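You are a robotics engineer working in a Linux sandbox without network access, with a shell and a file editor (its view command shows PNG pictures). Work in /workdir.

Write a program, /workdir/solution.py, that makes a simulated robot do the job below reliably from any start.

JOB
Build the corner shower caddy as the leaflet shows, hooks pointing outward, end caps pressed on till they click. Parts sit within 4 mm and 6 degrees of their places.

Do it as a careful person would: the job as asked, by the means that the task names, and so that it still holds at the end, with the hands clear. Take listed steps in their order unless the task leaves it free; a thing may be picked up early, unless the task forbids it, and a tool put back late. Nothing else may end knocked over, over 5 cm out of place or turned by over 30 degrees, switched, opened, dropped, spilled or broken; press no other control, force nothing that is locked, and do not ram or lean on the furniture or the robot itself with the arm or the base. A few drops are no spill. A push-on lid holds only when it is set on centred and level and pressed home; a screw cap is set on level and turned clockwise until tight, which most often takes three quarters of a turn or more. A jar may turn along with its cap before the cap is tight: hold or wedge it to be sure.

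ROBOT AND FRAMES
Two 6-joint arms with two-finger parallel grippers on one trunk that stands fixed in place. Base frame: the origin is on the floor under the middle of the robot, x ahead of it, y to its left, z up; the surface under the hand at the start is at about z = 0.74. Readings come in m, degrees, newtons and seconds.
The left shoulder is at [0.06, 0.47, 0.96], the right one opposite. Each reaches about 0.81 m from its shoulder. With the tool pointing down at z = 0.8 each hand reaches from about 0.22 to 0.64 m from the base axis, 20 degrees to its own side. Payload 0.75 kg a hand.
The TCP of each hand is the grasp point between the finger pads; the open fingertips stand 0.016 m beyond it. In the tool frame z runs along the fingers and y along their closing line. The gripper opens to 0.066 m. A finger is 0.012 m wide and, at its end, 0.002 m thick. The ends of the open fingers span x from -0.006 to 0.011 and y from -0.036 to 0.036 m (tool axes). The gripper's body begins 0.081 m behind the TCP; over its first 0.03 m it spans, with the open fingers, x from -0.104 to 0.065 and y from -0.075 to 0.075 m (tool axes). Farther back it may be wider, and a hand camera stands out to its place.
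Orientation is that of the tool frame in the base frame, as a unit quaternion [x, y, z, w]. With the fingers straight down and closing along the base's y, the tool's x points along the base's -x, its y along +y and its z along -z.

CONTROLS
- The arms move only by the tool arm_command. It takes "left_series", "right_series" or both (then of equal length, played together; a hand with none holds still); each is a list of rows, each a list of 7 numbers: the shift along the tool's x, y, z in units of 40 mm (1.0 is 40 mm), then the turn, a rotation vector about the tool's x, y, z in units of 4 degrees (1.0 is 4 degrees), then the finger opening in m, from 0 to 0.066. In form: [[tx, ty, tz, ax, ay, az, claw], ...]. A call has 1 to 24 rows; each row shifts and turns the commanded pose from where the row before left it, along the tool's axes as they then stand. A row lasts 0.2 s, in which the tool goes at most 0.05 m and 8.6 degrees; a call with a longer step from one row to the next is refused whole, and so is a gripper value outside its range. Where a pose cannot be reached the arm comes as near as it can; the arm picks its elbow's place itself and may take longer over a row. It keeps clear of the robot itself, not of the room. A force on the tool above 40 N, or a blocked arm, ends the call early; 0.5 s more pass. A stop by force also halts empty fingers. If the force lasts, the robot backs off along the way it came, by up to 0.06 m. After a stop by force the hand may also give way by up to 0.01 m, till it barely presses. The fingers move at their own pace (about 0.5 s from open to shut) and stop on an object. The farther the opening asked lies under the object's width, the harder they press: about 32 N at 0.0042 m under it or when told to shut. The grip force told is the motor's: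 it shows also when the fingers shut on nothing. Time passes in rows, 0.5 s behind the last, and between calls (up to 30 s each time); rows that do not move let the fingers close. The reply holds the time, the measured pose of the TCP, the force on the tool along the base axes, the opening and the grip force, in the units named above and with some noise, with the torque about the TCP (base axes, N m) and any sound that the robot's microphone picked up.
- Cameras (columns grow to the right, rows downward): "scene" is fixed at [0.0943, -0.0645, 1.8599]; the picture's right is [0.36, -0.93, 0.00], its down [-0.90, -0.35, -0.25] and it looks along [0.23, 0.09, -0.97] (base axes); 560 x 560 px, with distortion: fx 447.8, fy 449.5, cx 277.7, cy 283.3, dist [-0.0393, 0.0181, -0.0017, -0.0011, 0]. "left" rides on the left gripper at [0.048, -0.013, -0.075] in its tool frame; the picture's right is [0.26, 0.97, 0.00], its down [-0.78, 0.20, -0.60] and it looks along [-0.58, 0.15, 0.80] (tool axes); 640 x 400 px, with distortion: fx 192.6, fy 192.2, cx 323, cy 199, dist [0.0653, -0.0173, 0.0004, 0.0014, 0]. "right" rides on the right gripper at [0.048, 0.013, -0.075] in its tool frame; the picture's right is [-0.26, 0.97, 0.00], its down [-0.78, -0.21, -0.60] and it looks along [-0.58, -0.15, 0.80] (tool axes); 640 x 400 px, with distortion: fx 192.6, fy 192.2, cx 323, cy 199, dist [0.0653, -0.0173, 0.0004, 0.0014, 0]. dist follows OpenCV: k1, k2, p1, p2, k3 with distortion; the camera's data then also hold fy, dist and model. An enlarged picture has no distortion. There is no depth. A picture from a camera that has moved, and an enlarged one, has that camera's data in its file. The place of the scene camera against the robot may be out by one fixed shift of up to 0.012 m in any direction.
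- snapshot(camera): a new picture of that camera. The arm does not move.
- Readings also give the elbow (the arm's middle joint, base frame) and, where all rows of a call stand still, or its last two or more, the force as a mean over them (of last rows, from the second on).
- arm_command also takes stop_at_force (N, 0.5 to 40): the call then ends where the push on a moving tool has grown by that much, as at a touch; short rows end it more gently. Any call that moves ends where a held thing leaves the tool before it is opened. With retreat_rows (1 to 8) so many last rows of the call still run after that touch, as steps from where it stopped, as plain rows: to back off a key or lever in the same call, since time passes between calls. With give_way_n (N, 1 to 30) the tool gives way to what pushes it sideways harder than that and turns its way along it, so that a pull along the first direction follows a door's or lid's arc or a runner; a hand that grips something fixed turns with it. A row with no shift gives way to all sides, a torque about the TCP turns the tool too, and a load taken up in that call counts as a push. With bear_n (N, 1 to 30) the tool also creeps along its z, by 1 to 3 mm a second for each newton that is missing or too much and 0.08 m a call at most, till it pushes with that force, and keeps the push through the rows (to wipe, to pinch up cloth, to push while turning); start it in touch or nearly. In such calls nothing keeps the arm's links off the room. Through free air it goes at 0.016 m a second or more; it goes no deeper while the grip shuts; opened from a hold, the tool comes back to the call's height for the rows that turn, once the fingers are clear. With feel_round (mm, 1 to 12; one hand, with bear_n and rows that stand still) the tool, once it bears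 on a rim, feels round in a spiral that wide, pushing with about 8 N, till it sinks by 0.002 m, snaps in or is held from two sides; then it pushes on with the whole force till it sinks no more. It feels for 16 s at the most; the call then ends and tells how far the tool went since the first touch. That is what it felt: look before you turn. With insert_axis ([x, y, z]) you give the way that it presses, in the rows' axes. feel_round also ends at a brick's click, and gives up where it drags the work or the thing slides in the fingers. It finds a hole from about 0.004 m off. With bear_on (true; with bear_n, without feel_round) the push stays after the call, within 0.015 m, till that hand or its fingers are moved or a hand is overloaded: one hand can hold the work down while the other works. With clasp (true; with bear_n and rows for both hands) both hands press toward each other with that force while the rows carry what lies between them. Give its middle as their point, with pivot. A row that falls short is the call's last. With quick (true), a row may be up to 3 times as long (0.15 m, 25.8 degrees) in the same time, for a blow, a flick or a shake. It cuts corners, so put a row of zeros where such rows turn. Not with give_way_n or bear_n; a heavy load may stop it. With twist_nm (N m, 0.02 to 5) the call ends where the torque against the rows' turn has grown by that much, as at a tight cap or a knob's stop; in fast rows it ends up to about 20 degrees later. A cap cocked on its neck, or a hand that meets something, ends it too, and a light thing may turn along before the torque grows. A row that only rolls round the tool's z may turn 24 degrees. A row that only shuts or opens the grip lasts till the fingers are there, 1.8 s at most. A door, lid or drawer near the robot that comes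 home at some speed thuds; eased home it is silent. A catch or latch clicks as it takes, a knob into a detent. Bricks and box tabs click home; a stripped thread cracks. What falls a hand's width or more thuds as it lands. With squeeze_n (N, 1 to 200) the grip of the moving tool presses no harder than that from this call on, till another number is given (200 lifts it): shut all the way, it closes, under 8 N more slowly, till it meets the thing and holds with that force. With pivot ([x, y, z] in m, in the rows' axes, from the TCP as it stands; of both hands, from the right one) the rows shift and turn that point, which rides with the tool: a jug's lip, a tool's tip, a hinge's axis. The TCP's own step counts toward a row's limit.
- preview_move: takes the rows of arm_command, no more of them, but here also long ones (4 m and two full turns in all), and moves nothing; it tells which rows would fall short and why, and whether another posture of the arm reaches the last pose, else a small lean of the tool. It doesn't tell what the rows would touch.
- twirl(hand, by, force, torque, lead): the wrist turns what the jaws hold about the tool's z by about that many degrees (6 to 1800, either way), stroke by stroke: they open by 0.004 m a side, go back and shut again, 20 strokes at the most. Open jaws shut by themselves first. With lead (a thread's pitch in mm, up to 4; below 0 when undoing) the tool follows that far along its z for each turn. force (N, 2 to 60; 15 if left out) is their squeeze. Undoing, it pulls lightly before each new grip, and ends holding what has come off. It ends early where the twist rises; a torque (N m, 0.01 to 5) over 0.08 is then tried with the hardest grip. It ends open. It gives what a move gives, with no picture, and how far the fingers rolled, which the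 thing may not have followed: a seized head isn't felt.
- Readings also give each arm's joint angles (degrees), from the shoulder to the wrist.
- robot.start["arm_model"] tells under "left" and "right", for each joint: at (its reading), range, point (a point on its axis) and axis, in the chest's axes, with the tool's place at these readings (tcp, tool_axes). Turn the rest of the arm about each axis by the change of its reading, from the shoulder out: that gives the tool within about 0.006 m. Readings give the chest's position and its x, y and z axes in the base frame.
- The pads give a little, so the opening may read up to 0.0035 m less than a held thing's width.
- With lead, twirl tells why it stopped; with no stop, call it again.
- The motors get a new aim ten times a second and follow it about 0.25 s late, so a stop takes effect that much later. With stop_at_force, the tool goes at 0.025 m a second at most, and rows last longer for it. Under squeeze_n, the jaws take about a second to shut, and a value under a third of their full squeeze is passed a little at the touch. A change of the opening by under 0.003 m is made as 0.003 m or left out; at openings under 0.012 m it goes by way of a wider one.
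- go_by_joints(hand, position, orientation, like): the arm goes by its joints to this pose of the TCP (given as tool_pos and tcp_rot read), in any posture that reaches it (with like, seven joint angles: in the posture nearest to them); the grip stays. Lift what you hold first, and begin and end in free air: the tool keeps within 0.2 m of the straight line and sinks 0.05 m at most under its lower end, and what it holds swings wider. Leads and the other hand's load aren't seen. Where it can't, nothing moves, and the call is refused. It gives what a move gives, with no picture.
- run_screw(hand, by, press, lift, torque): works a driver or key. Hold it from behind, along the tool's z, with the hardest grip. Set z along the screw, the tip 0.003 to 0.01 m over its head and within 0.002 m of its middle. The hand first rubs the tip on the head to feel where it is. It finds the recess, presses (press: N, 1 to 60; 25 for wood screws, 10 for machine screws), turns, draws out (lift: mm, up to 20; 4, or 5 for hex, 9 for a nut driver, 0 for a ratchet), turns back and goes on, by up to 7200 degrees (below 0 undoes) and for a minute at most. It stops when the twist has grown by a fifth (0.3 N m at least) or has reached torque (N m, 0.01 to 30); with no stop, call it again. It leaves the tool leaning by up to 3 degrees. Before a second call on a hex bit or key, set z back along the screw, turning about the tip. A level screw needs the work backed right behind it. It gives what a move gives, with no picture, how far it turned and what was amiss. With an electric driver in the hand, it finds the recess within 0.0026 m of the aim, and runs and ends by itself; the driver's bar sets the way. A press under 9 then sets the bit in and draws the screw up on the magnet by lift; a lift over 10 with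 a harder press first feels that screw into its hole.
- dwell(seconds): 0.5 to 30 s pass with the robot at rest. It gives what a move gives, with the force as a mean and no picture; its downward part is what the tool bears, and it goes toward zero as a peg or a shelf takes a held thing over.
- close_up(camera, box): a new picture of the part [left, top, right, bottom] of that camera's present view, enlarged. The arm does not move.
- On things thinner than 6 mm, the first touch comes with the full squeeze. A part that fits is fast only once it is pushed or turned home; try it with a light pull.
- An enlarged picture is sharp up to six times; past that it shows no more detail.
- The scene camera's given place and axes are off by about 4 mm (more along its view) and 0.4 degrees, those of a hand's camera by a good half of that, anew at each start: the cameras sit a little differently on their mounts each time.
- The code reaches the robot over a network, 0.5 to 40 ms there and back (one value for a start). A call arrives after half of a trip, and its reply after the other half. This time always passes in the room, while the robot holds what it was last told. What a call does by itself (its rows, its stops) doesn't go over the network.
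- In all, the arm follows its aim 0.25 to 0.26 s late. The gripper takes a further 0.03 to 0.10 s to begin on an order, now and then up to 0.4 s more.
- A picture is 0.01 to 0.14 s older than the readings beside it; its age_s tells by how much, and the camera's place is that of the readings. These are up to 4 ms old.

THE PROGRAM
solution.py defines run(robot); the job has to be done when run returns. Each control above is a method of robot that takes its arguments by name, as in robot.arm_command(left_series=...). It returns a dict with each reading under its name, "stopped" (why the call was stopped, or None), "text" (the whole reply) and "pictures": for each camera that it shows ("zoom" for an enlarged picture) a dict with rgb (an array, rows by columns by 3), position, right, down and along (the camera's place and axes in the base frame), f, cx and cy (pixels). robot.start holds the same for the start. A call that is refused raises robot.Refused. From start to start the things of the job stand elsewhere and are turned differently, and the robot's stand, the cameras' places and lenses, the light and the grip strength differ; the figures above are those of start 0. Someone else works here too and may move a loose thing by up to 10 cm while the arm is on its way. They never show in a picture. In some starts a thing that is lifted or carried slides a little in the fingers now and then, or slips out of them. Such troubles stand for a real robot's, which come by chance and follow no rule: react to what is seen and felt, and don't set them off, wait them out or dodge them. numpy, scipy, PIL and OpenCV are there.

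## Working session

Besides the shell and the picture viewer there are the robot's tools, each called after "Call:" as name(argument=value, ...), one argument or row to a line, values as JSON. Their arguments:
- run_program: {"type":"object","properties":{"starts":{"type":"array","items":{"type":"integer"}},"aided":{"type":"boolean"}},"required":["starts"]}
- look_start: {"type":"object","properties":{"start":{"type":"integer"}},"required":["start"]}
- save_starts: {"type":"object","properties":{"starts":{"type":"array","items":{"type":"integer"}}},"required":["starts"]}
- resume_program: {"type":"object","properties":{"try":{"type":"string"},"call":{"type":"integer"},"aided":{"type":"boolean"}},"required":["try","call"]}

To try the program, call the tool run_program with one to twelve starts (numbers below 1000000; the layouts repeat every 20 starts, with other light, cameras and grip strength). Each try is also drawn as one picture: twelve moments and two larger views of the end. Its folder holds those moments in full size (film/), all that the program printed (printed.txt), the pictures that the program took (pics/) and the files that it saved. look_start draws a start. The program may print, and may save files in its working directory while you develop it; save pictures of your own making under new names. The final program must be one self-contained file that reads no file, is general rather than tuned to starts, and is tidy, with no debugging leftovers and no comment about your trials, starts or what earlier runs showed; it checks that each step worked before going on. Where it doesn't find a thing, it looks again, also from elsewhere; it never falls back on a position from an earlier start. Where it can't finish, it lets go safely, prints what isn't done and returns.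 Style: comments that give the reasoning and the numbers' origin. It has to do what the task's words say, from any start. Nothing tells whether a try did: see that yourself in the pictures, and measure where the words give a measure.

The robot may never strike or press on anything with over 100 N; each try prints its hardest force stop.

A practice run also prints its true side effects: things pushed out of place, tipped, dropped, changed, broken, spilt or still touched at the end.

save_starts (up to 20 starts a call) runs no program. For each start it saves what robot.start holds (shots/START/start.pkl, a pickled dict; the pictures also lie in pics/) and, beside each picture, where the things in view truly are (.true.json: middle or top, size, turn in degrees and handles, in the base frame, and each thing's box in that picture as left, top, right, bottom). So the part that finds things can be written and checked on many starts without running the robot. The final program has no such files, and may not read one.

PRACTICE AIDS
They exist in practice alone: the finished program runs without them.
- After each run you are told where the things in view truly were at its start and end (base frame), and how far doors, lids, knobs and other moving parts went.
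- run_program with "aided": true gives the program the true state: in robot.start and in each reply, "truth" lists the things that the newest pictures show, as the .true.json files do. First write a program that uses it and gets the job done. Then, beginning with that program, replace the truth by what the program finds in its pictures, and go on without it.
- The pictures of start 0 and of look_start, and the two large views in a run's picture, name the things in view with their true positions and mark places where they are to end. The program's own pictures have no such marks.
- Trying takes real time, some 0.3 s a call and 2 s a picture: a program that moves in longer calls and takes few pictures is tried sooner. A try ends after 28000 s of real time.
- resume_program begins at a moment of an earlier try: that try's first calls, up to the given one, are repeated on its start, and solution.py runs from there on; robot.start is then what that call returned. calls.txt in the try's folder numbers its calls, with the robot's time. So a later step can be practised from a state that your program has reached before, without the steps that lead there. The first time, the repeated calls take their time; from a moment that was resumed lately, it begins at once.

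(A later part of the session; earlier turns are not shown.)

View /workdir/pics/m0.png

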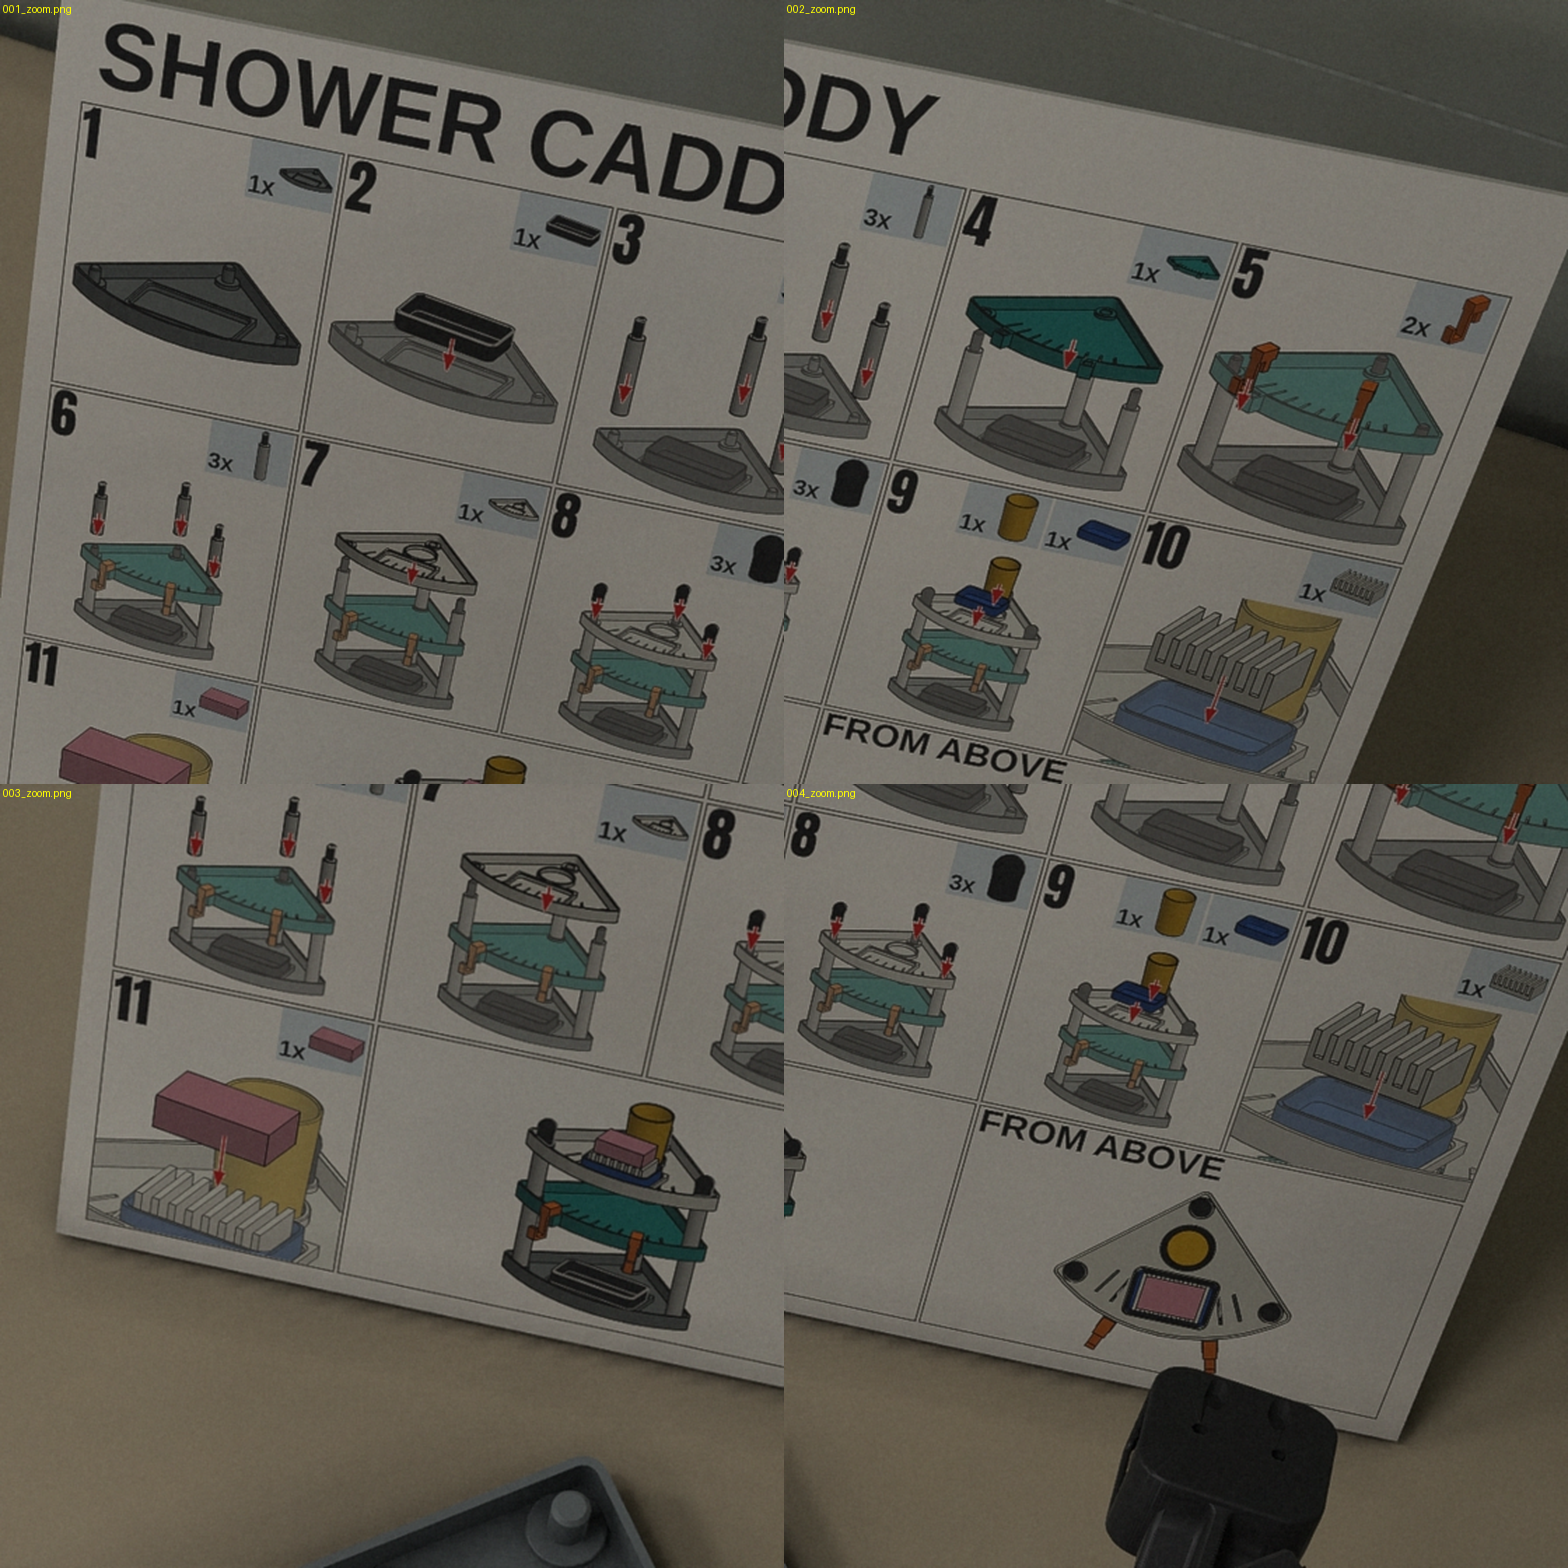

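View /workdir/pics/m1.png

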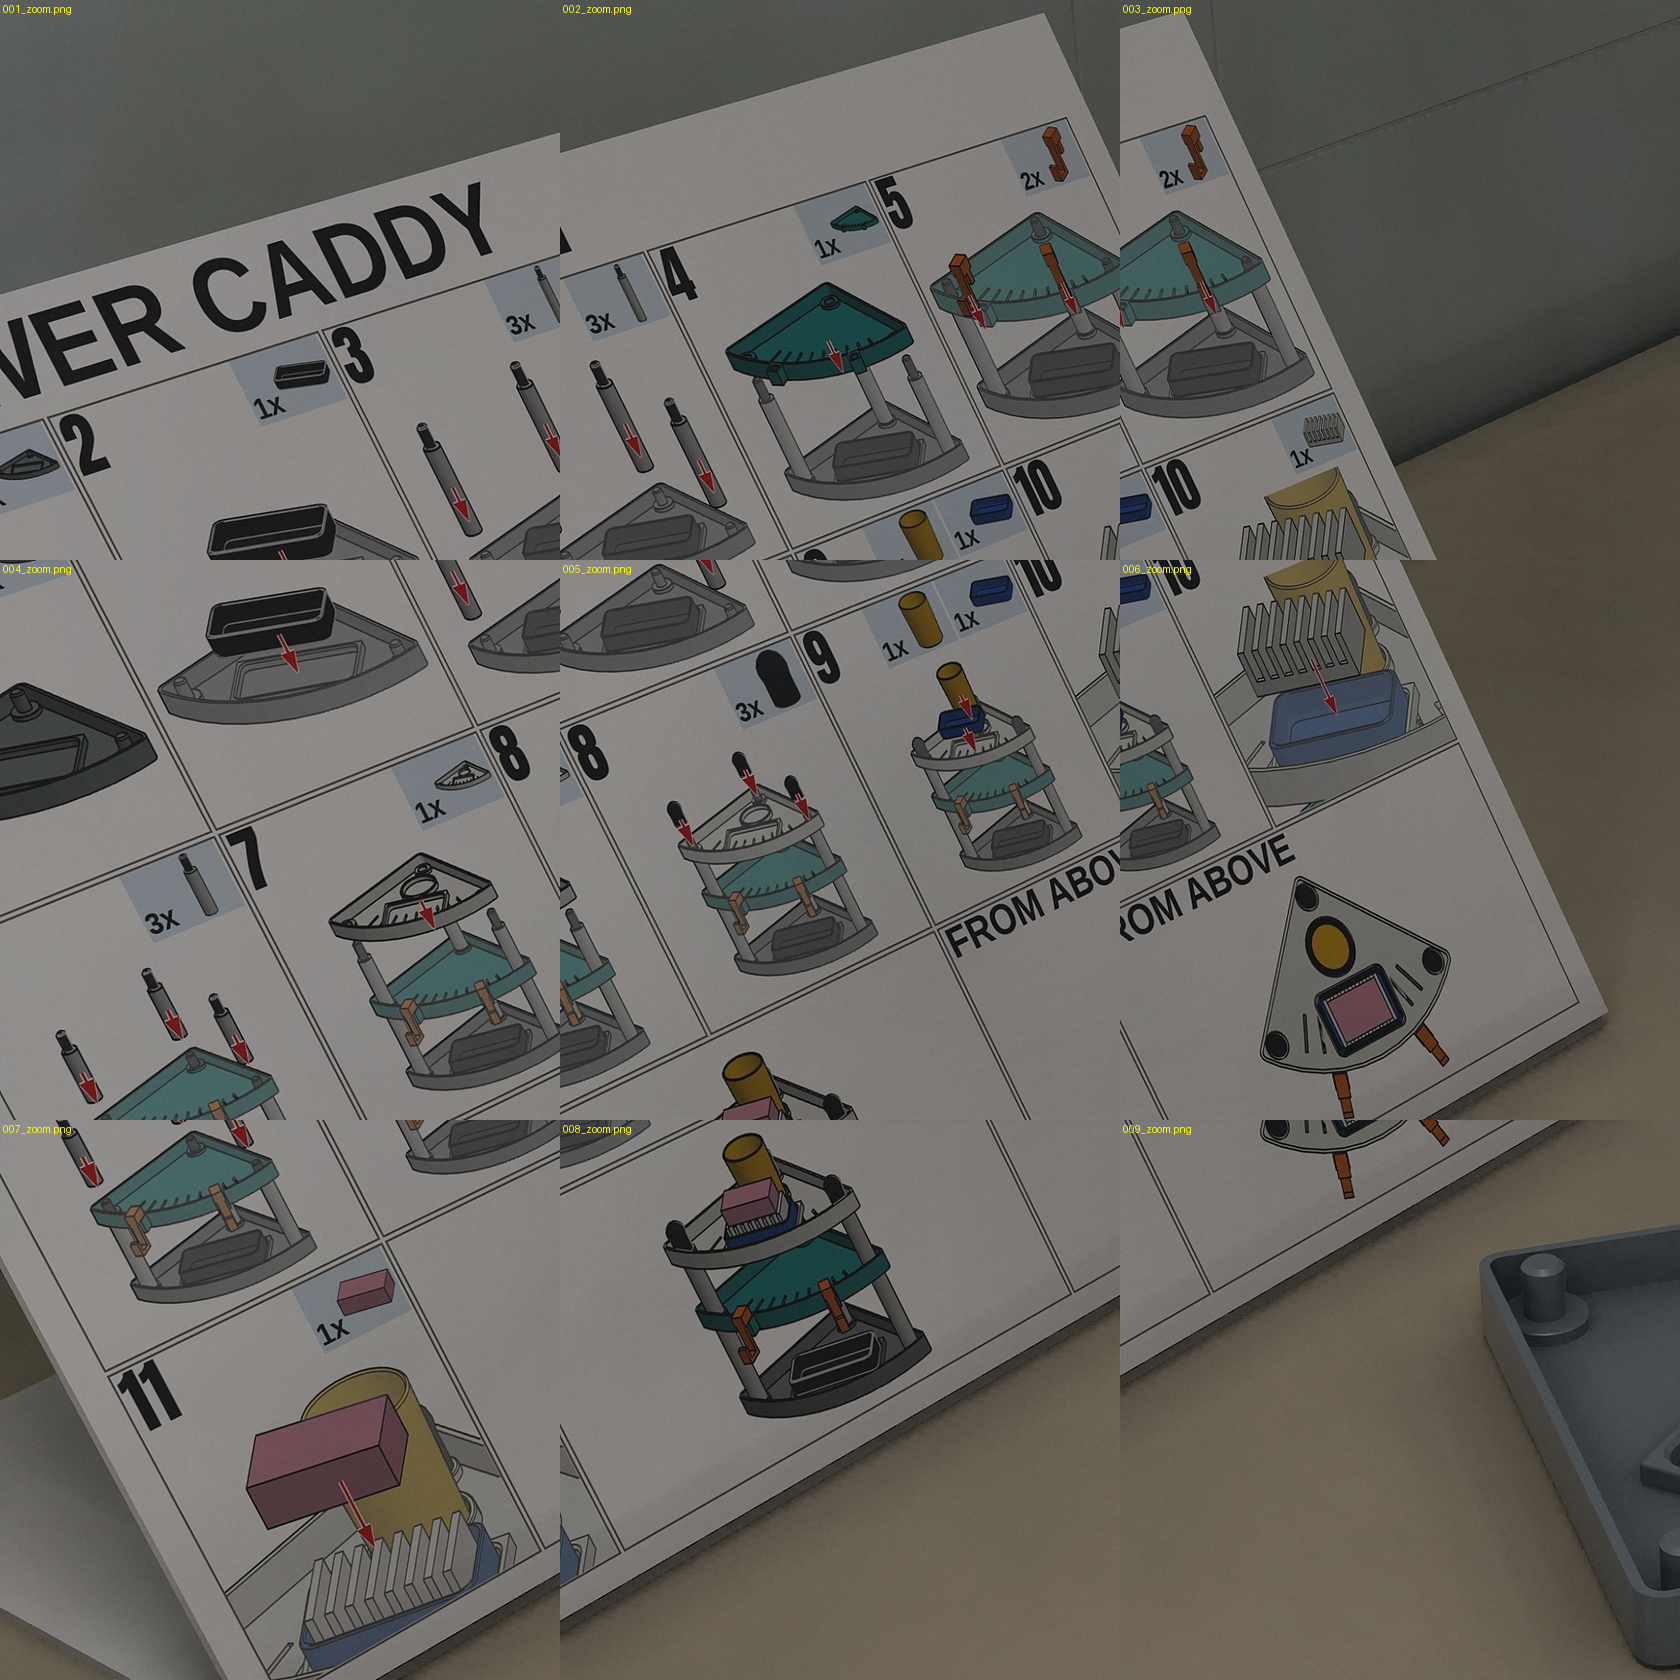

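View /workdir/pics/m2.png

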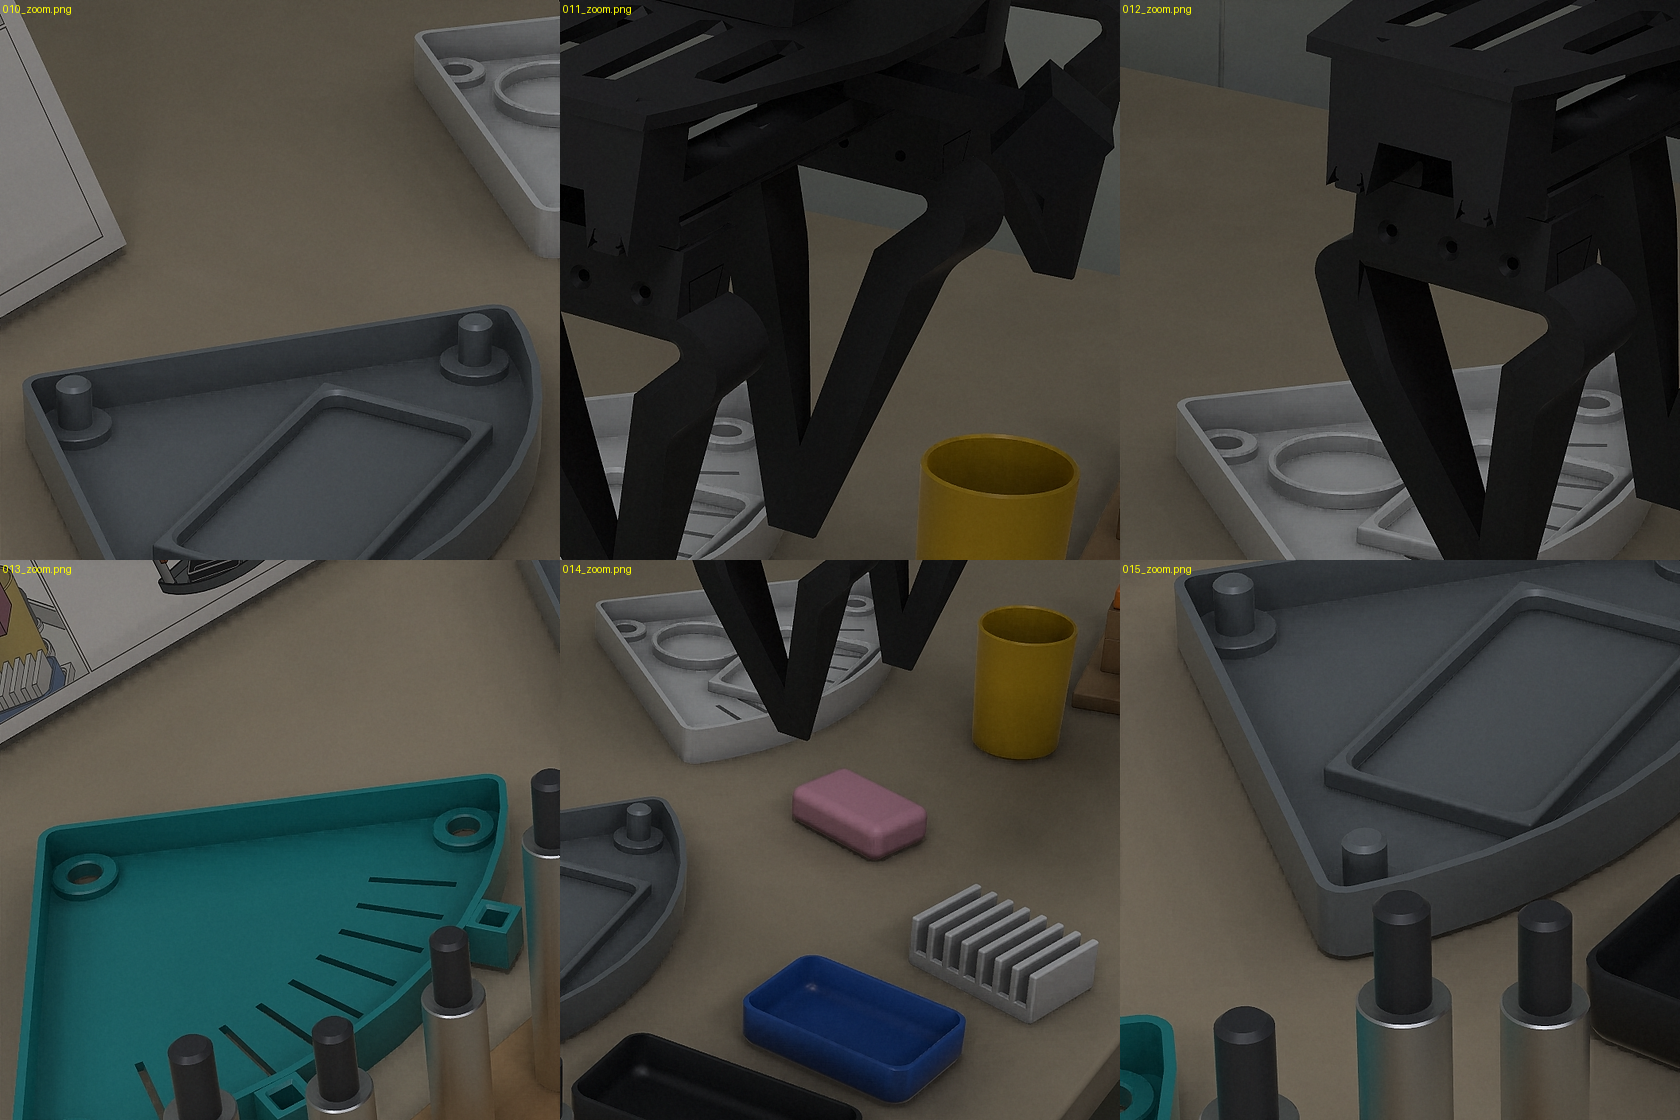

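```bash
cd /workdir
cat > solution.py <<'E'
import numpy as np, time, os
from scipy.spatial.transform import Rotation as Rot
def run(robot):
    print(os.getcwd(), os.cpu_count(), [a for a in dir(robot) if not a.startswith('_')])
    r=robot.start
    def show(r,h='left'):
        print('t',r['t'],r[h+'_tool_pos'],np.round((Rot.from_quat(r[h+'_tcp_rot'])*Rot.from_quat([0,1,0,0]).inv()).as_rotvec(degrees=True),2),r[h+'_wrist_force'],r[h+'_joint angles'],r['stopped'],list(r['pictures'].keys()))
    show(r)
    z=[0,0,0,0,0,0,0.066]
    for rows in ([z],[z],[z],[[0,0,-1,0,0,0,0.066]],[z],[z],[[0,0,1,0,0,0,0.066]],[z],[[0,1,0,0,0,0,0.066]],[z],[[0,-1,0,0,0,0,0.066]],[z]):
        t=time.time(); r=robot.arm_command(left_series=rows); print(rows[0][:3],round(time.time()-t,2),end=' '); show(r)
    print(r['text'])
    for ax in range(3):
      for sg in (1,-1):
        for k in range(6):
            row=list(z); row[ax]=sg*0.025
            r=robot.arm_command(left_series=[row]); print(row[:3],end=' '); show(r)
    print(robot.preview_move(left_series=[[-10,0,0,0,0,0,0.066],[-4,0,0,0,0,0,0.066]]))
E
```

```text
(no output)
```

Call:
run_program(
  starts=[0],
)

```text
start 0: the program ran to its end; ended at 35 s after 49 calls; force stops 0; side effects: none; picture: runs/004_start0/film.png
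truly, at the start (base frame, m): caddy base middle [0.503, -0.004, 0.753], turned -91.0 degrees; hook shelf middle [0.46, 0.277, 0.75], turned -91.0 degrees; soap shelf middle [0.468, -0.336, 0.75], turned -93.0 degrees; long leg middle [0.32, 0.445, 0.812], turned -93.0 degrees; short leg middle [0.317, 0.395, 0.797], turned -93.0 degrees; long leg middle [0.311, 0.295, 0.812], turned -93.0 degrees; short leg middle [0.314, 0.345, 0.797], turned -93.0 degrees; long leg middle [0.308, 0.246, 0.812], turned -93.0 degrees; short leg middle [0.305, 0.196, 0.797], turned -93.0 degrees; flannel hook middle [0.289, -0.371, 0.777], turned -95.0 degrees; flannel hook middle [0.283, -0.43, 0.777], turned -95.0 degrees; drip pan middle [0.329, 0.098, 0.751], turned -6.0 degrees; soap pan middle [0.286, -0.013, 0.75], turned 5.0 degrees; drain grid middle [0.338, -0.107, 0.752], turned 17.0 degrees; rose soap middle [0.274, -0.19, 0.75], turned 5.0 degrees; brush pot middle [0.322, -0.279, 0.775], turned -80.0 degrees
truly, at the end (base frame, m): caddy base middle [0.503, -0.004, 0.753], turned -91.0 degrees; hook shelf middle [0.46, 0.277, 0.75], turned -91.0 degrees; soap shelf middle [0.468, -0.336, 0.75], turned -93.0 degrees; long leg middle [0.32, 0.445, 0.812], turned -93.0 degrees; short leg middle [0.317, 0.395, 0.797], turned -93.0 degrees; long leg middle [0.311, 0.295, 0.812], turned -93.0 degrees; short leg middle [0.314, 0.345, 0.797], turned -93.0 degrees; long leg middle [0.308, 0.246, 0.812], turned -93.0 degrees; short leg middle [0.305, 0.196, 0.797], turned -93.0 degrees; flannel hook middle [0.289, -0.371, 0.777], turned -95.0 degrees; flannel hook middle [0.283, -0.43, 0.777], turned -95.0 degrees; drip pan middle [0.329, 0.098, 0.751], turned -6.0 degrees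; soap pan middle [0.286, -0.013, 0.75], turned 5.0 degrees; drain grid middle [0.338, -0.107, 0.752], turned 17.0 degrees; rose soap middle [0.274, -0.19, 0.75], turned 5.0 degrees; brush pot middle [0.322, -0.279, 0.775], turned -80.0 degrees
one []
[0, -0.025, 0] t 24.1 [0.3194, 0.1557, 1.0267] [ 1.15  0.57 -0.34] [0.8, 0.8, -0.5] [50.6, 10.3, 0.0, 83.1, -0.2, 87.8, 50.3] None []
[0, -0.025, 0] t 24.8 [0.3187, 0.155, 1.0268] [ 1.15  0.57 -0.34] [-3.1, 3.6, -2.7] [50.7, 10.3, 0.0, 83.1, -0.2, 87.8, 50.4] None []
[0, -0.025, 0] t 25.6 [0.3187, 0.155, 1.0268] [ 1.15  0.57 -0.34] [-3.4, 5.2, -2.3] [50.7, 10.3, 0.0, 83.1, -0.2, 87.8, 50.4] None []
[0, -0.025, 0] t 26.3 [0.3187, 0.1541, 1.0278] [ 1.03  0.46 -0.34] [-6.4, 8.2, -4.1] [50.8, 10.3, 0.0, 82.9, -0.2, 87.8, 50.5] None []
[0, 0, 0.025] t 27.0 [0.3187, 0.1541, 1.0278] [ 1.03  0.46 -0.34] [-5.0, 8.4, -4.0] [50.8, 10.3, 0.0, 82.9, -0.2, 87.8, 50.5] None []
[0, 0, 0.025] t 27.7 [0.3187, 0.1539, 1.0278] [ 0.92  0.46 -0.34] [-2.7, 3.0, -0.1] [50.8, 10.3, 0.0, 82.9, -0.2, 87.8, 50.5] None []
[0, 0, 0.025] t 28.5 [0.3188, 0.1536, 1.0278] [ 0.8   0.46 -0.34] [-1.9, 2.2, 0.4] [50.8, 10.3, 0.0, 82.9, -0.2, 87.7, 50.5] None []
[0, 0, 0.025] t 29.2 [0.3193, 0.153, 1.0279] [ 0.69  0.23 -0.34] [1.5, -0.3, 3.2] [50.8, 10.3, 0.0, 82.9, -0.2, 87.5, 50.5] None []
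[0, 0, 0.025] t 29.9 [0.3196, 0.1526, 1.0279] [ 0.46  0.23 -0.34] [0.1, -0.3, 3.6] [50.8, 10.4, 0.0, 82.9, -0.2, 87.3, 50.5] None []
[0, 0, 0.025] t 30.7 [0.3195, 0.152, 1.0271] [ 0.46  0.11 -0.34] [1.7, -2.1, 4.4] [50.9, 10.4, 0.0, 83.0, -0.2, 87.1, 50.6] None []
[0, 0, -0.025] t 31.4 [0.3193, 0.1522, 1.0266] [ 0.46  0.11 -0.34] [-0.4, 0.3, 2.7] [50.9, 10.4, 0.0, 83.1, -0.2, 87.0, 50.6] None []
[0, 0, -0.025] t 32.1 [0.3193, 0.1522, 1.0266] [ 0.46  0.11 -0.34] [-3.4, 4.6, -2.0] [50.9, 10.3, 0.0, 83.1, -0.2, 87.0, 50.6] None []
[0, 0, -0.025] t 32.9 [0.319, 0.1525, 1.0266] [ 0.57  0.23 -0.34] [-4.0, 5.7, -2.6] [50.9, 10.3, 0.0, 83.1, -0.2, 87.2, 50.6] None []
[0, 0, -0.025] t 33.6 [0.3184, 0.1529, 1.0263] [ 0.8   0.23 -0.34] [-3.6, 5.6, -4.1] [50.9, 10.3, 0.0, 83.1, -0.2, 87.3, 50.6] None []
[0, 0, -0.025] t 34.3 [0.3181, 0.1534, 1.0267] [ 0.92  0.46 -0.34] [-5.8, 7.6, -4.8] [50.9, 10.3, 0.0, 83.1, -0.2, 87.6, 50.6] None []
[0, 0, -0.025] t 35.0 [0.318, 0.153, 1.0277] [ 0.8   0.46 -0.34] [-6.1, 8.3, -4.7] [50.9, 10.3, 0.0, 82.9, -0.2, 87.7, 50.6] None []
{'stopped': None, 'text': 'left hand would fall short: row 1, 2 (row 1: the arm is stretched; short by 0.223 m and 0.0 degrees; no clear posture reaches the last pose from here)', 'left hand would fall short': 'row 1, 2 (row 1: the arm is stretched; short by 0.223 m and 0.0 degrees; no clear posture reaches the last pose from here)', 'pictures': {}}
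```

```bash
cd /workdir; cat runs/004_start0/printed.txt | cut -c1-220; head -5 runs/004_start0/calls.txt; ls runs/004_start0/pics | wc -l
```

```text
/workdir/runs/004_start0 2 ['Refused', 'start']
t 0.0 [0.3188, 0.1518, 1.0282] [ 0.8   0.46 -0.23] [-0.1, -0.2, -0.1] [50.9, 10.7, 0.0, 82.3, -0.1, 88.0, 50.6] None ['scene', 'right', 'left']
[0, 0, 0] 0.3 t 0.8 [0.319, 0.1521, 1.0282] [ 0.92  0.46 -0.23] [0.0, -0.4, 0.4] [50.9, 10.7, 0.0, 82.3, -0.1, 88.0, 50.6] None []
[0, 0, 0] 0.29 t 1.5 [0.319, 0.1521, 1.0282] [ 0.92  0.46 -0.23] [0.6, 0.0, 0.6] [50.9, 10.7, 0.0, 82.3, -0.1, 88.0, 50.6] None []
[0, 0, 0] 0.27 t 2.2 [0.319, 0.1521, 1.0282] [ 0.92  0.46 -0.23] [0.6, 0.1, 0.3] [50.9, 10.7, 0.0, 82.3, -0.1, 88.0, 50.6] None []
[0, 0, -1] 0.3 t 3.0 [0.3172, 0.1511, 1.068] [ 0.8   0.34 -0.34] [-5.8, 7.7, -5.5] [51.2, 10.6, 0.0, 74.8, -0.1, 95.4, 50.8] None []
[0, 0, 0] 0.28 t 3.7 [0.3175, 0.1508, 1.0696] [ 0.69  0.46 -0.23] [-7.5, 9.0, -5.9] [51.2, 10.7, 0.0, 74.5, -0.1, 95.7, 50.8] None []
[0, 0, 0] 0.29 t 4.4 [0.3175, 0.1508, 1.0696] [ 0.69  0.46 -0.23] [-7.1, 8.8, -6.8] [51.2, 10.7, 0.0, 74.5, -0.1, 95.7, 50.8] None []
[0, 0, 1] 0.3 t 5.1 [0.3183, 0.1501, 1.0317] [ 0.69  0.34 -0.34] [3.2, -5.1, 3.9] [51.2, 10.7, 0.0, 81.6, -0.1, 88.5, 50.8] None []
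[0, 0, 0] 0.49 t 5.9 [0.3182, 0.15, 1.0307] [ 0.69  0.34 -0.34] [3.2, -4.5, 4.6] [51.2, 10.7, 0.0, 81.8, -0.1, 88.3, 50.8] None []
[0, 1, 0] 0.29 t 6.6 [0.3209, 0.1888, 1.026] [1.15 0.8  0.  ] [7.4, -8.0, 3.1] [47.3, 5.9, 0.0, 89.2, -0.2, 86.4, 47.2] None []
[0, 0, 0] 0.27 t 7.3 [0.3205, 0.1894, 1.0257] [1.26 0.92 0.  ] [9.1, -9.7, 3.3] [47.3, 5.8, 0.0, 89.5, -0.2, 86.4, 47.2] None []
[0, -1, 0] 0.3 t 8.1 [0.3178, 0.1534, 1.0289] [ 0.8   0.46 -0.46] [-6.3, 7.2, -5.0] [50.9, 10.2, 0.0, 82.8, -0.2, 87.8, 50.5] None []
[0, 0, 0] 0.28 t 8.8 [0.3183, 0.1528, 1.0292] [ 0.8   0.46 -0.34] [-7.2, 7.4, -3.8] [51.0, 10.3, 0.0, 82.6, -0.2, 87.9, 50.5] None []
t: 8.8
left_tool_pos: [0.3183, 0.1528, 1.0292]
left_tcp_rot: [0.003, 1.0, 0.007, -0.004]
left_wrist_force: [-7.2, 7.4, -3.8]
left_mean force: [-6.27, 7.68, -4.45]
left_wrist_torque: [-0.2, -0.11, -0.01]
left_grip_width: 0.066
left_gripper_force: 0.1
left_joint angles: [51.0, 10.3, 0.0, 82.6, -0.2, 87.9, 50.5]
left_elbow: [0.1309, 0.3831, 1.244]
right_tool_pos: [0.387, -0.1528, 0.9499]
right_tcp_rot: [-0.003, 1.0, -0.005, -0.006]
right_wrist_force: [-0.1, -0.3, -0.4]
right_mean force: [-0.93, -0.81, -0.1]
right_wrist_torque: [0.0, -0.09, 0.03]
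right_grip_width: 0.066
right_gripper_force: 0.1
right_joint angles: [44.1, 21.8, 0.0, 81.1, 0.0, 78.1, 43.8]
right_elbow: [0.1798, -0.3539, 1.2172]
left joints allow a turn about the tool's z of: [220.0, -120.0]
chest position: [0.0, -0.0, 0.9601]
chest axes: [[1.0, 0.0, 0.0], [0.0, 1.0, 0.0], [0.0, 0.0, 1.0]]
[0.025, 0, 0] t 9.5 [0.3183, 0.1528, 1.0292] [ 0.8   0.34 -0.34] [-3.9, 4.2, -2.3] [51.0, 10.3, 0.0, 82.6, -0.2, 87.9, 50.6] None []
[0.025, 0, 0] t 10.2 [0.3179, 0.1525, 1.0293] [ 0.8   0.34 -0.34] [1.0, -0.9, 2.0] [51.0, 10.3, 0.0, 82.6, -0.2, 88.0, 50.7] None []
[0.025, 0, 0] t 11.0 [0.3176, 0.152, 1.0293] [ 0.8   0.34 -0.34] [0.4, -1.7, 0.9] [51.1, 10.3, 0.0, 82.6, -0.2, 88.0, 50.8] None []
[0.025, 0, 0] t 11.7 [0.3164, 0.1516, 1.0288] [ 0.92  0.34 -0.34] [4.5, -5.3, 3.4] [51.3, 10.4, 0.0, 82.7, -0.2, 88.0, 50.9] None []
[0.025, 0, 0] t 12.4 [0.3157, 0.1511, 1.0287] [ 0.92  0.34 -0.34] [5.2, -5.5, 3.3] [51.4, 10.4, 0.0, 82.6, -0.2, 88.0, 51.1] None []
[0.025, 0, 0] t 13.2 [0.3142, 0.1513, 1.0269] [ 1.15  0.57 -0.34] [7.0, -7.8, 4.6] [51.5, 10.4, 0.0, 83.0, -0.2, 87.9, 51.2] None []
[-0.025, 0, 0] t 13.9 [0.3142, 0.1514, 1.0268] [ 1.15  0.57 -0.34] [0.7, -0.6, -1.3] [51.5, 10.4, 0.0, 83.1, -0.2, 87.9, 51.2] None []
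[-0.025, 0, 0] t 14.6 [0.3142, 0.1514, 1.0268] [ 1.15  0.57 -0.34] [-1.0, -0.3, -1.1] [51.5, 10.4, 0.0, 83.1, -0.2, 87.9, 51.2] None []
[-0.025, 0, 0] t 15.3 [0.3146, 0.1517, 1.0268] [ 1.15  0.57 -0.23] [-1.5, 2.4, -3.0] [51.4, 10.4, 0.0, 83.1, -0.2, 87.8, 51.2] None []
[-0.025, 0, 0] t 16.1 [0.3158, 0.1523, 1.0272] [ 1.03  0.57 -0.23] [-5.6, 6.5, -5.8] [51.3, 10.3, 0.0, 83.0, -0.2, 87.8, 51.0] None []
[-0.025, 0, 0] t 16.8 [0.3158, 0.1523, 1.0272] [ 1.03  0.57 -0.23] [-5.9, 6.5, -5.5] [51.3, 10.3, 0.0, 83.0, -0.2, 87.8, 51.0] None []
[-0.025, 0, 0] t 17.5 [0.3166, 0.1529, 1.0274] [ 1.03  0.57 -0.23] [-6.1, 6.8, -3.8] [51.1, 10.3, 0.0, 83.0, -0.2, 87.8, 50.8] None []
[0, 0.025, 0] t 18.3 [0.317, 0.1526, 1.0278] [ 0.92  0.46 -0.23] [-5.7, 6.3, -4.8] [51.1, 10.3, 0.0, 82.9, -0.2, 87.8, 50.8] None []
[0, 0.025, 0] t 19.0 [0.318, 0.1535, 1.0281] [ 0.92  0.46 -0.23] [-4.6, 5.4, -4.1] [50.9, 10.3, 0.0, 82.9, -0.2, 87.8, 50.7] None []
[0, 0.025, 0] t 19.7 [0.3182, 0.1537, 1.0281] [ 0.92  0.46 -0.23] [-3.9, 3.6, -4.1] [50.9, 10.3, 0.0, 82.9, -0.2, 87.8, 50.6] None []
[0, 0.025, 0] t 20.4 [0.3188, 0.1539, 1.0278] [ 0.92  0.46 -0.23] [0.2, 0.3, -0.5] [50.8, 10.3, 0.0, 82.9, -0.2, 87.8, 50.5] None []
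[0, 0.025, 0] t 21.2 [0.3194, 0.1546, 1.028] [ 0.92  0.46 -0.23] [3.2, -4.2, 1.9] [50.7, 10.3, 0.0, 82.9, -0.2, 87.8, 50.4] None []
[0, 0.025, 0] t 21.9 [0.3193, 0.1554, 1.0273] [ 1.03  0.57 -0.23] [5.5, -8.4, 3.1] [50.6, 10.3, 0.0, 83.0, -0.2, 87.8, 50.3] None []
[0, -0.025, 0] t 22.6 [0.32, 0.156, 1.027] [ 1.15  0.57 -0.23] [3.9, -4.4, 1.4] [50.4, 10.3, 0.0, 83.1, -0.2, 87.8, 50.2] None []
[0, -0.025, 0] t 23.4 [0.32, 0.1561, 1.027] [ 1.15  0.57 -0.23] [1.2, -1.4, -1.5] [50.4, 10.3, 0.0, 83.1, -0.2, 87.8, 50.2] None []
[0, -0.025, 0] t 24.1 [0.3194, 0.1557, 1.0267] [ 1.15  0.57 -0.34] [0.8, 0.8, -0.5] [50.6, 10.3, 0.0, 83.1, -0.2, 87.8, 50.3] None []
[0, -0.025, 0] t 24.8 [0.3187, 0.155, 1.0268] [ 1.15  0.57 -0.34] [-3.1, 3.6, -2.7] [50.7, 10.3, 0.0, 83.1, -0.2, 87.8, 50.4] None []
[0, -0.025, 0] t 25.6 [0.3187, 0.155, 1.0268] [ 1.15  0.57 -0.34] [-3.4, 5.2, -2.3] [50.7, 10.3, 0.0, 83.1, -0.2, 87.8, 50.4] None []
[0, -0.025, 0] t 26.3 [0.3187, 0.1541, 1.0278] [ 1.03  0.46 -0.34] [-6.4, 8.2, -4.1] [50.8, 10.3, 0.0, 82.9, -0.2, 87.8, 50.5] None []
[0, 0, 0.025] t 27.0 [0.3187, 0.1541, 1.0278] [ 1.03  0.46 -0.34] [-5.0, 8.4, -4.0] [50.8, 10.3, 0.0, 82.9, -0.2, 87.8, 50.5] None []
[0, 0, 0.025] t 27.7 [0.3187, 0.1539, 1.0278] [ 0.92  0.46 -0.34] [-2.7, 3.0, -0.1] [50.8, 10.3, 0.0, 82.9, -0.2, 87.8, 50.5] None []
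[0, 0, 0.025] t 28.5 [0.3188, 0.1536, 1.0278] [ 0.8   0.46 -0.34] [-1.9, 2.2, 0.4] [50.8, 10.3, 0.0, 82.9, -0.2, 87.7, 50.5] None []
[0, 0, 0.025] t 29.2 [0.3193, 0.153, 1.0279] [ 0.69  0.23 -0.34] [1.5, -0.3, 3.2] [50.8, 10.3, 0.0, 82.9, -0.2, 87.5, 50.5] None []
[0, 0, 0.025] t 29.9 [0.3196, 0.1526, 1.0279] [ 0.46  0.23 -0.34] [0.1, -0.3, 3.6] [50.8, 10.4, 0.0, 82.9, -0.2, 87.3, 50.5] None []
[0, 0, 0.025] t 30.7 [0.3195, 0.152, 1.0271] [ 0.46  0.11 -0.34] [1.7, -2.1, 4.4] [50.9, 10.4, 0.0, 83.0, -0.2, 87.1, 50.6] None []
[0, 0, -0.025] t 31.4 [0.3193, 0.1522, 1.0266] [ 0.46  0.11 -0.34] [-0.4, 0.3, 2.7] [50.9, 10.4, 0.0, 83.1, -0.2, 87.0, 50.6] None []
[0, 0, -0.025] t 32.1 [0.3193, 0.1522, 1.0266] [ 0.46  0.11 -0.34] [-3.4, 4.6, -2.0] [50.9, 10.3, 0.0, 83.1, -0.2, 87.0, 50.6] None []
[0, 0, -0.025] t 32.9 [0.319, 0.1525, 1.0266] [ 0.57  0.23 -0.34] [-4.0, 5.7, -2.6] [50.9, 10.3, 0.0, 83.1, -0.2, 87.2, 50.6] None []
[0, 0, -0.025] t 33.6 [0.3184, 0.1529, 1.0263] [ 0.8   0.23 -0.34] [-3.6, 5.6, -4.1] [50.9, 10.3, 0.0, 83.1, -0.2, 87.3, 50.6] None []
[0, 0, -0.025] t 34.3 [0.3181, 0.1534, 1.0267] [ 0.92  0.46 -0.34] [-5.8, 7.6, -4.8] [50.9, 10.3, 0.0, 83.1, -0.2, 87.6, 50.6] None []
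[0, 0, -0.025] t 35.0 [0.318, 0.153, 1.0277] [ 0.8   0.46 -0.34] [-6.1, 8.3, -4.7] [50.9, 10.3, 0.0, 82.9, -0.2, 87.7, 50.6] None []
{'stopped': None, 'text': 'left hand would fall short: row 1, 2 (row 1: the arm is stretched; short by 0.223 m and 0.0 degrees; no clear posture reaches the last pose from here)', 'left hand would fall short': 'row 1, 2 
1 0.8 s arm_command
2 1.5 s arm_command
3 2.2 s arm_command
4 3.0 s arm_command
5 3.7 s arm_command
6
```

```bash
cd /workdir; mkdir -p dev; cat > dev/ex.py <<'E'
import numpy as np, pickle, cv2
from scipy.spatial.transform import Rotation as Rot
DOWN=Rot.from_quat([0,1,0,0]).as_matrix()
def ori(yaw=0,pitch=0,roll=0):
    # pitch>0: fingers lean forward (away from the camera side)
    return (Rot.from_euler('z',yaw,degrees=True)*Rot.from_euler('y',-pitch,degrees=True)*Rot.from_euler('x',roll,degrees=True)).as_matrix()@DOWN
class Ex:
    def __init__(s,robot):
        s.r=robot; s.last=robot.start; s.log=[]; s.n=0
        s.cmd={h:(np.array(s.last[h+'_tool_pos']),Rot.from_quat(s.last[h+'_tcp_rot']).as_matrix()) for h in('left','right')}
        s.g={'left':.066,'right':.066}
        s.f=open('log.txt','w')
    def say(s,*a): print(*a,file=s.f,flush=True)
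    def move(s,h,p,R,g=None,step=0.03,**kw):
        p0,R0=s.cmd[h]; p=np.array(p,float)
        if g is not None: s.g[h]=g
        rv=Rot.from_matrix(R0.T@R).as_rotvec()
        n=int(max(1,np.ceil(np.linalg.norm(p-p0)/step),np.ceil(np.degrees(np.linalg.norm(rv))/7)))
        rows=[];Rc=R0
        for i in range(n):
            rows.append(list(Rc.T@(p-p0)/n/0.04)+list(np.degrees(rv)/n/4)+[s.g[h]])
            Rc=Rc@Rot.from_rotvec(rv/n).as_matrix()
        rows+=[[0]*6+[s.g[h]]]*2
        for i in range(0,len(rows),24):
            s.last=s.r.arm_command(**{h+'_series':[[float(x) for x in r] for r in rows[i:i+24]]},**kw); s.n+=1
            if s.last['stopped']: s.say('STOP',s.last['text'])
        s.cmd[h]=(p,R)
        s.say(s.n,h,np.round(p,4),np.round((np.array(s.last[h+'_tool_pos'])-p)*1000,1),np.round(Rot.from_matrix(Rot.from_quat(s.last[h+'_tcp_rot']).as_matrix()@R.T).as_rotvec(degrees=True),1),s.last[h+'_wrist_force'],s.last[h+'_joint angles'],s.last[h+'_grip_width'])
        return s.last
    def rec(s,cam,r,tag=''):
        s.n+=1
        p=list(r['pictures'].values())[0]
        s.log.append(dict(cam=cam,n=s.n,tag=tag,pic=p,read={k:v for k,v in s.last.items() if k not in('pictures','text','truth')},truth=r.get('truth')))
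        return p
    def snap(s,cam,tag=''): return s.rec(cam,s.r.snapshot(camera=cam),tag)
    def proj(s,p,X):
        R=np.array([p['right'],p['down'],p['along']]); c=(np.atleast_2d(X)-p['position'])@R.T
        K=np.array([[p['f'],0,p['cx']],[0,p.get('fy',p['f']),p['cy']],[0,0,1]])
        return cv2.projectPoints(c,np.zeros(3),np.zeros(3),K,np.array(p.get('dist',np.zeros(5)),float))[0][:,0]
    def zoom(s,cam,p,X,size,tag=''):
        H,W=p['rgb'].shape[:2]
        u=s.proj(p,np.array(X,float))[0]; d=np.dot(np.array(X)-p['position'],p['along'])
        h=np.clip(p['f']*size/d,H/6,H); w=h*W/H
        l=np.clip(u[0]-w/2,0,W-w);t=np.clip(u[1]-h/2,0,H-h)
        return s.box(cam,[l,t,l+w,t+h],tag)
    def box(s,cam,b,tag=''):
        return s.rec(cam,s.r.close_up(camera=cam,box=[int(round(x)) for x in b]),tag)
    def save(s): pickle.dump(s.log,open('log.pkl','wb'))
E
cat > solution.py <<'E'
import sys; sys.path.insert(0,'/workdir/dev')
from ex import *
def run(robot):
    e=Ex(robot); T={}
    for t in robot.start['truth']: T.setdefault(t['name'],[]).append(np.array(t['centre']))
    e.move('left',[0.2,0.25,1.1],ori()); e.move('right',[0.2,-0.25,1.1],ori())
    p=e.snap('scene')
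    for n in ['caddy base','hook shelf','soap shelf']: e.zoom('scene',p,T[n][0],0.28,n)
    hk=np.mean(T['flannel hook'],0)
    e.zoom('scene',p,hk-[0.02,0,0],0.16,'hooks')
    lg=np.mean(T['long leg']+T['short leg'],0)
    e.zoom('scene',p,lg,0.34,'legs')
    e.zoom('scene',p,(T['drip pan'][0]+T['soap pan'][0])/2,0.22,'pans')
    e.zoom('scene',p,(T['drain grid'][0]+T['brush pot'][0])/2,0.26,'grid')
    for h,c,off,R in [('right',hk,[0.0,0,0.16],ori(0,-20)),('right',hk,[-0.05,0,0.09],ori(0,0)),('right',hk,[-0.01,0.07,0.08],ori(-90,0)),('right',hk,[-0.01,-0.07,0.08],ori(90,0)),
          ('right',T['soap shelf'][0],[-0.03,0,0.16],ori(0,-20)),('right',T['drain grid'][0],[-0.03,0,0.13],ori(0,0))]:
        e.move(h,c+off+[0,0,0.05],R);e.move(h,c+off,R); p=e.snap(h); e.zoom(h,p,c-[0.02,0,0],0.16 if c is hk else 0.22)
        e.move(h,c+off+[0,0,0.05],R)
    e.move('right',[0.3,-0.35,1.05],ori())
    for h,c,off,R in [('left',T['caddy base'][0],[-0.03,0,0.16],ori(0,-10)),('left',T['hook shelf'][0],[-0.03,0,0.18],ori(0,-20)),('left',lg,[-0.05,0,0.13],ori(0,0))]:
        e.move(h,c+off+[0,0,0.05],R);e.move(h,c+off,R); p=e.snap(h); e.zoom(h,p,c,0.22)
        e.move(h,c+off+[0,0,0.05],R)
    e.save()
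E
```

```text
(no output)
```

Call:
run_program(
  starts=[9,3],
  aided=true,
)

```text
start 9: the program ran to its end; ended at 63 s after 57 calls; force stops 0; side effects: none; picture: runs/005_start9/film.png
truly, at the start (base frame, m): caddy base middle [0.564, -0.019, 0.753], turned -83.0 degrees; hook shelf middle [0.605, 0.289, 0.75], turned -83.0 degrees; soap shelf middle [0.618, -0.333, 0.75], turned -76.0 degrees; long leg middle [0.428, 0.414, 0.812], turned -91.0 degrees; short leg middle [0.427, 0.364, 0.797], turned -91.0 degrees; long leg middle [0.426, 0.264, 0.812], turned -91.0 degrees; short leg middle [0.427, 0.314, 0.797], turned -91.0 degrees; long leg middle [0.426, 0.214, 0.812], turned -91.0 degrees; short leg middle [0.425, 0.164, 0.797], turned -91.0 degrees; flannel hook middle [0.405, -0.432, 0.777], turned -81.0 degrees; flannel hook middle [0.415, -0.491, 0.777], turned -81.0 degrees; drip pan middle [0.378, 0.079, 0.751], turned 21.0 degrees; soap pan middle [0.365, -0.027, 0.75], turned -1.0 degrees; drain grid middle [0.379, -0.108, 0.752], turned -3.0 degrees; rose soap middle [0.403, -0.178, 0.75], turned 15.0 degrees; brush pot middle [0.387, -0.303, 0.775], turned -112.0 degrees
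truly, at the end (base frame, m): caddy base middle [0.564, -0.019, 0.753], turned -83.0 degrees; hook shelf middle [0.605, 0.289, 0.75], turned -83.0 degrees; soap shelf middle [0.618, -0.333, 0.75], turned -76.0 degrees; long leg middle [0.428, 0.414, 0.812], turned -91.0 degrees; short leg middle [0.427, 0.364, 0.797], turned -91.0 degrees; long leg middle [0.426, 0.264, 0.812], turned -91.0 degrees; short leg middle [0.427, 0.314, 0.797], turned -91.0 degrees; long leg middle [0.426, 0.214, 0.812], turned -91.0 degrees; short leg middle [0.425, 0.164, 0.797], turned -91.0 degrees; flannel hook middle [0.405, -0.432, 0.777], turned -81.0 degrees; flannel hook middle [0.415, -0.491, 0.777], turned -81.0 degrees; drip pan middle [0.378, 0.079, 0.751], turned 21.0 degrees; soap pan middle [0.365, -0.027, 0.75], turned -1.0 degrees; drain grid middle [0.379, -0.108, 0.752], turned -3.0 degrees; rose soap middle [0.403, -0.178, 0.75], turned 15.0 degrees; brush pot middle [0.387, -0.303, 0.775], turned -112.0 degrees

start 3: the program ran to its end; ended at 62 s after 57 calls; force stops 0; side effects: none; picture: runs/005_start3/film.png
truly, at the start (base frame, m): caddy base middle [0.573, -0.04, 0.753], turned -87.0 degrees; hook shelf middle [0.569, 0.285, 0.75], turned -84.0 degrees; soap shelf middle [0.585, -0.364, 0.75], turned -86.0 degrees; long leg middle [0.389, 0.417, 0.812], turned -83.0 degrees; short leg middle [0.395, 0.367, 0.797], turned -83.0 degrees; long leg middle [0.406, 0.268, 0.812], turned -83.0 degrees; short leg middle [0.401, 0.318, 0.797], turned -83.0 degrees; long leg middle [0.412, 0.218, 0.812], turned -83.0 degrees; short leg middle [0.418, 0.169, 0.797], turned -83.0 degrees; flannel hook middle [0.41, -0.423, 0.777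], turned -107.0 degrees; flannel hook middle [0.392, -0.48, 0.777], turned -107.0 degrees; drip pan middle [0.39, 0.069, 0.751], turned -7.0 degrees; soap pan middle [0.394, -0.018, 0.75], turned 14.0 degrees; drain grid middle [0.362, -0.109, 0.752], turned 0.0 degrees; rose soap middle [0.394, -0.184, 0.75], turned -7.0 degrees; brush pot middle [0.414, -0.302, 0.775], turned -86.0 degrees
truly, at the end (base frame, m): caddy base middle [0.573, -0.04, 0.753], turned -87.0 degrees; hook shelf middle [0.569, 0.285, 0.75], turned -84.0 degrees; soap shelf middle [0.585, -0.364, 0.75], turned -86.0 degrees; long leg middle [0.389, 0.417, 0.812], turned -83.0 degrees; short leg middle [0.395, 0.367, 0.797], turned -83.0 degrees; long leg middle [0.406, 0.268, 0.812], turned -83.0 degrees; short leg middle [0.401, 0.318, 0.797], turned -83.0 degrees; long leg middle [0.412, 0.218, 0.812], turned -83.0 degrees; short leg middle [0.418, 0.169, 0.797], turned -83.0 degrees; flannel hook middle [0.41, -0.423, 0.777], turned -107.0 degrees; flannel hook middle [0.392, -0.48, 0.777], turned -107.0 degrees; drip pan middle [0.39, 0.069, 0.751], turned -7.0 degrees; soap pan middle [0.394, -0.018, 0.75], turned 14.0 degrees; drain grid middle [0.362, -0.109, 0.752], turned 0.0 degrees; rose soap middle [0.394, -0.184, 0.75], turned -7.0 degrees; brush pot middle [0.414, -0.302, 0.775], turned -86.0 degrees
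```

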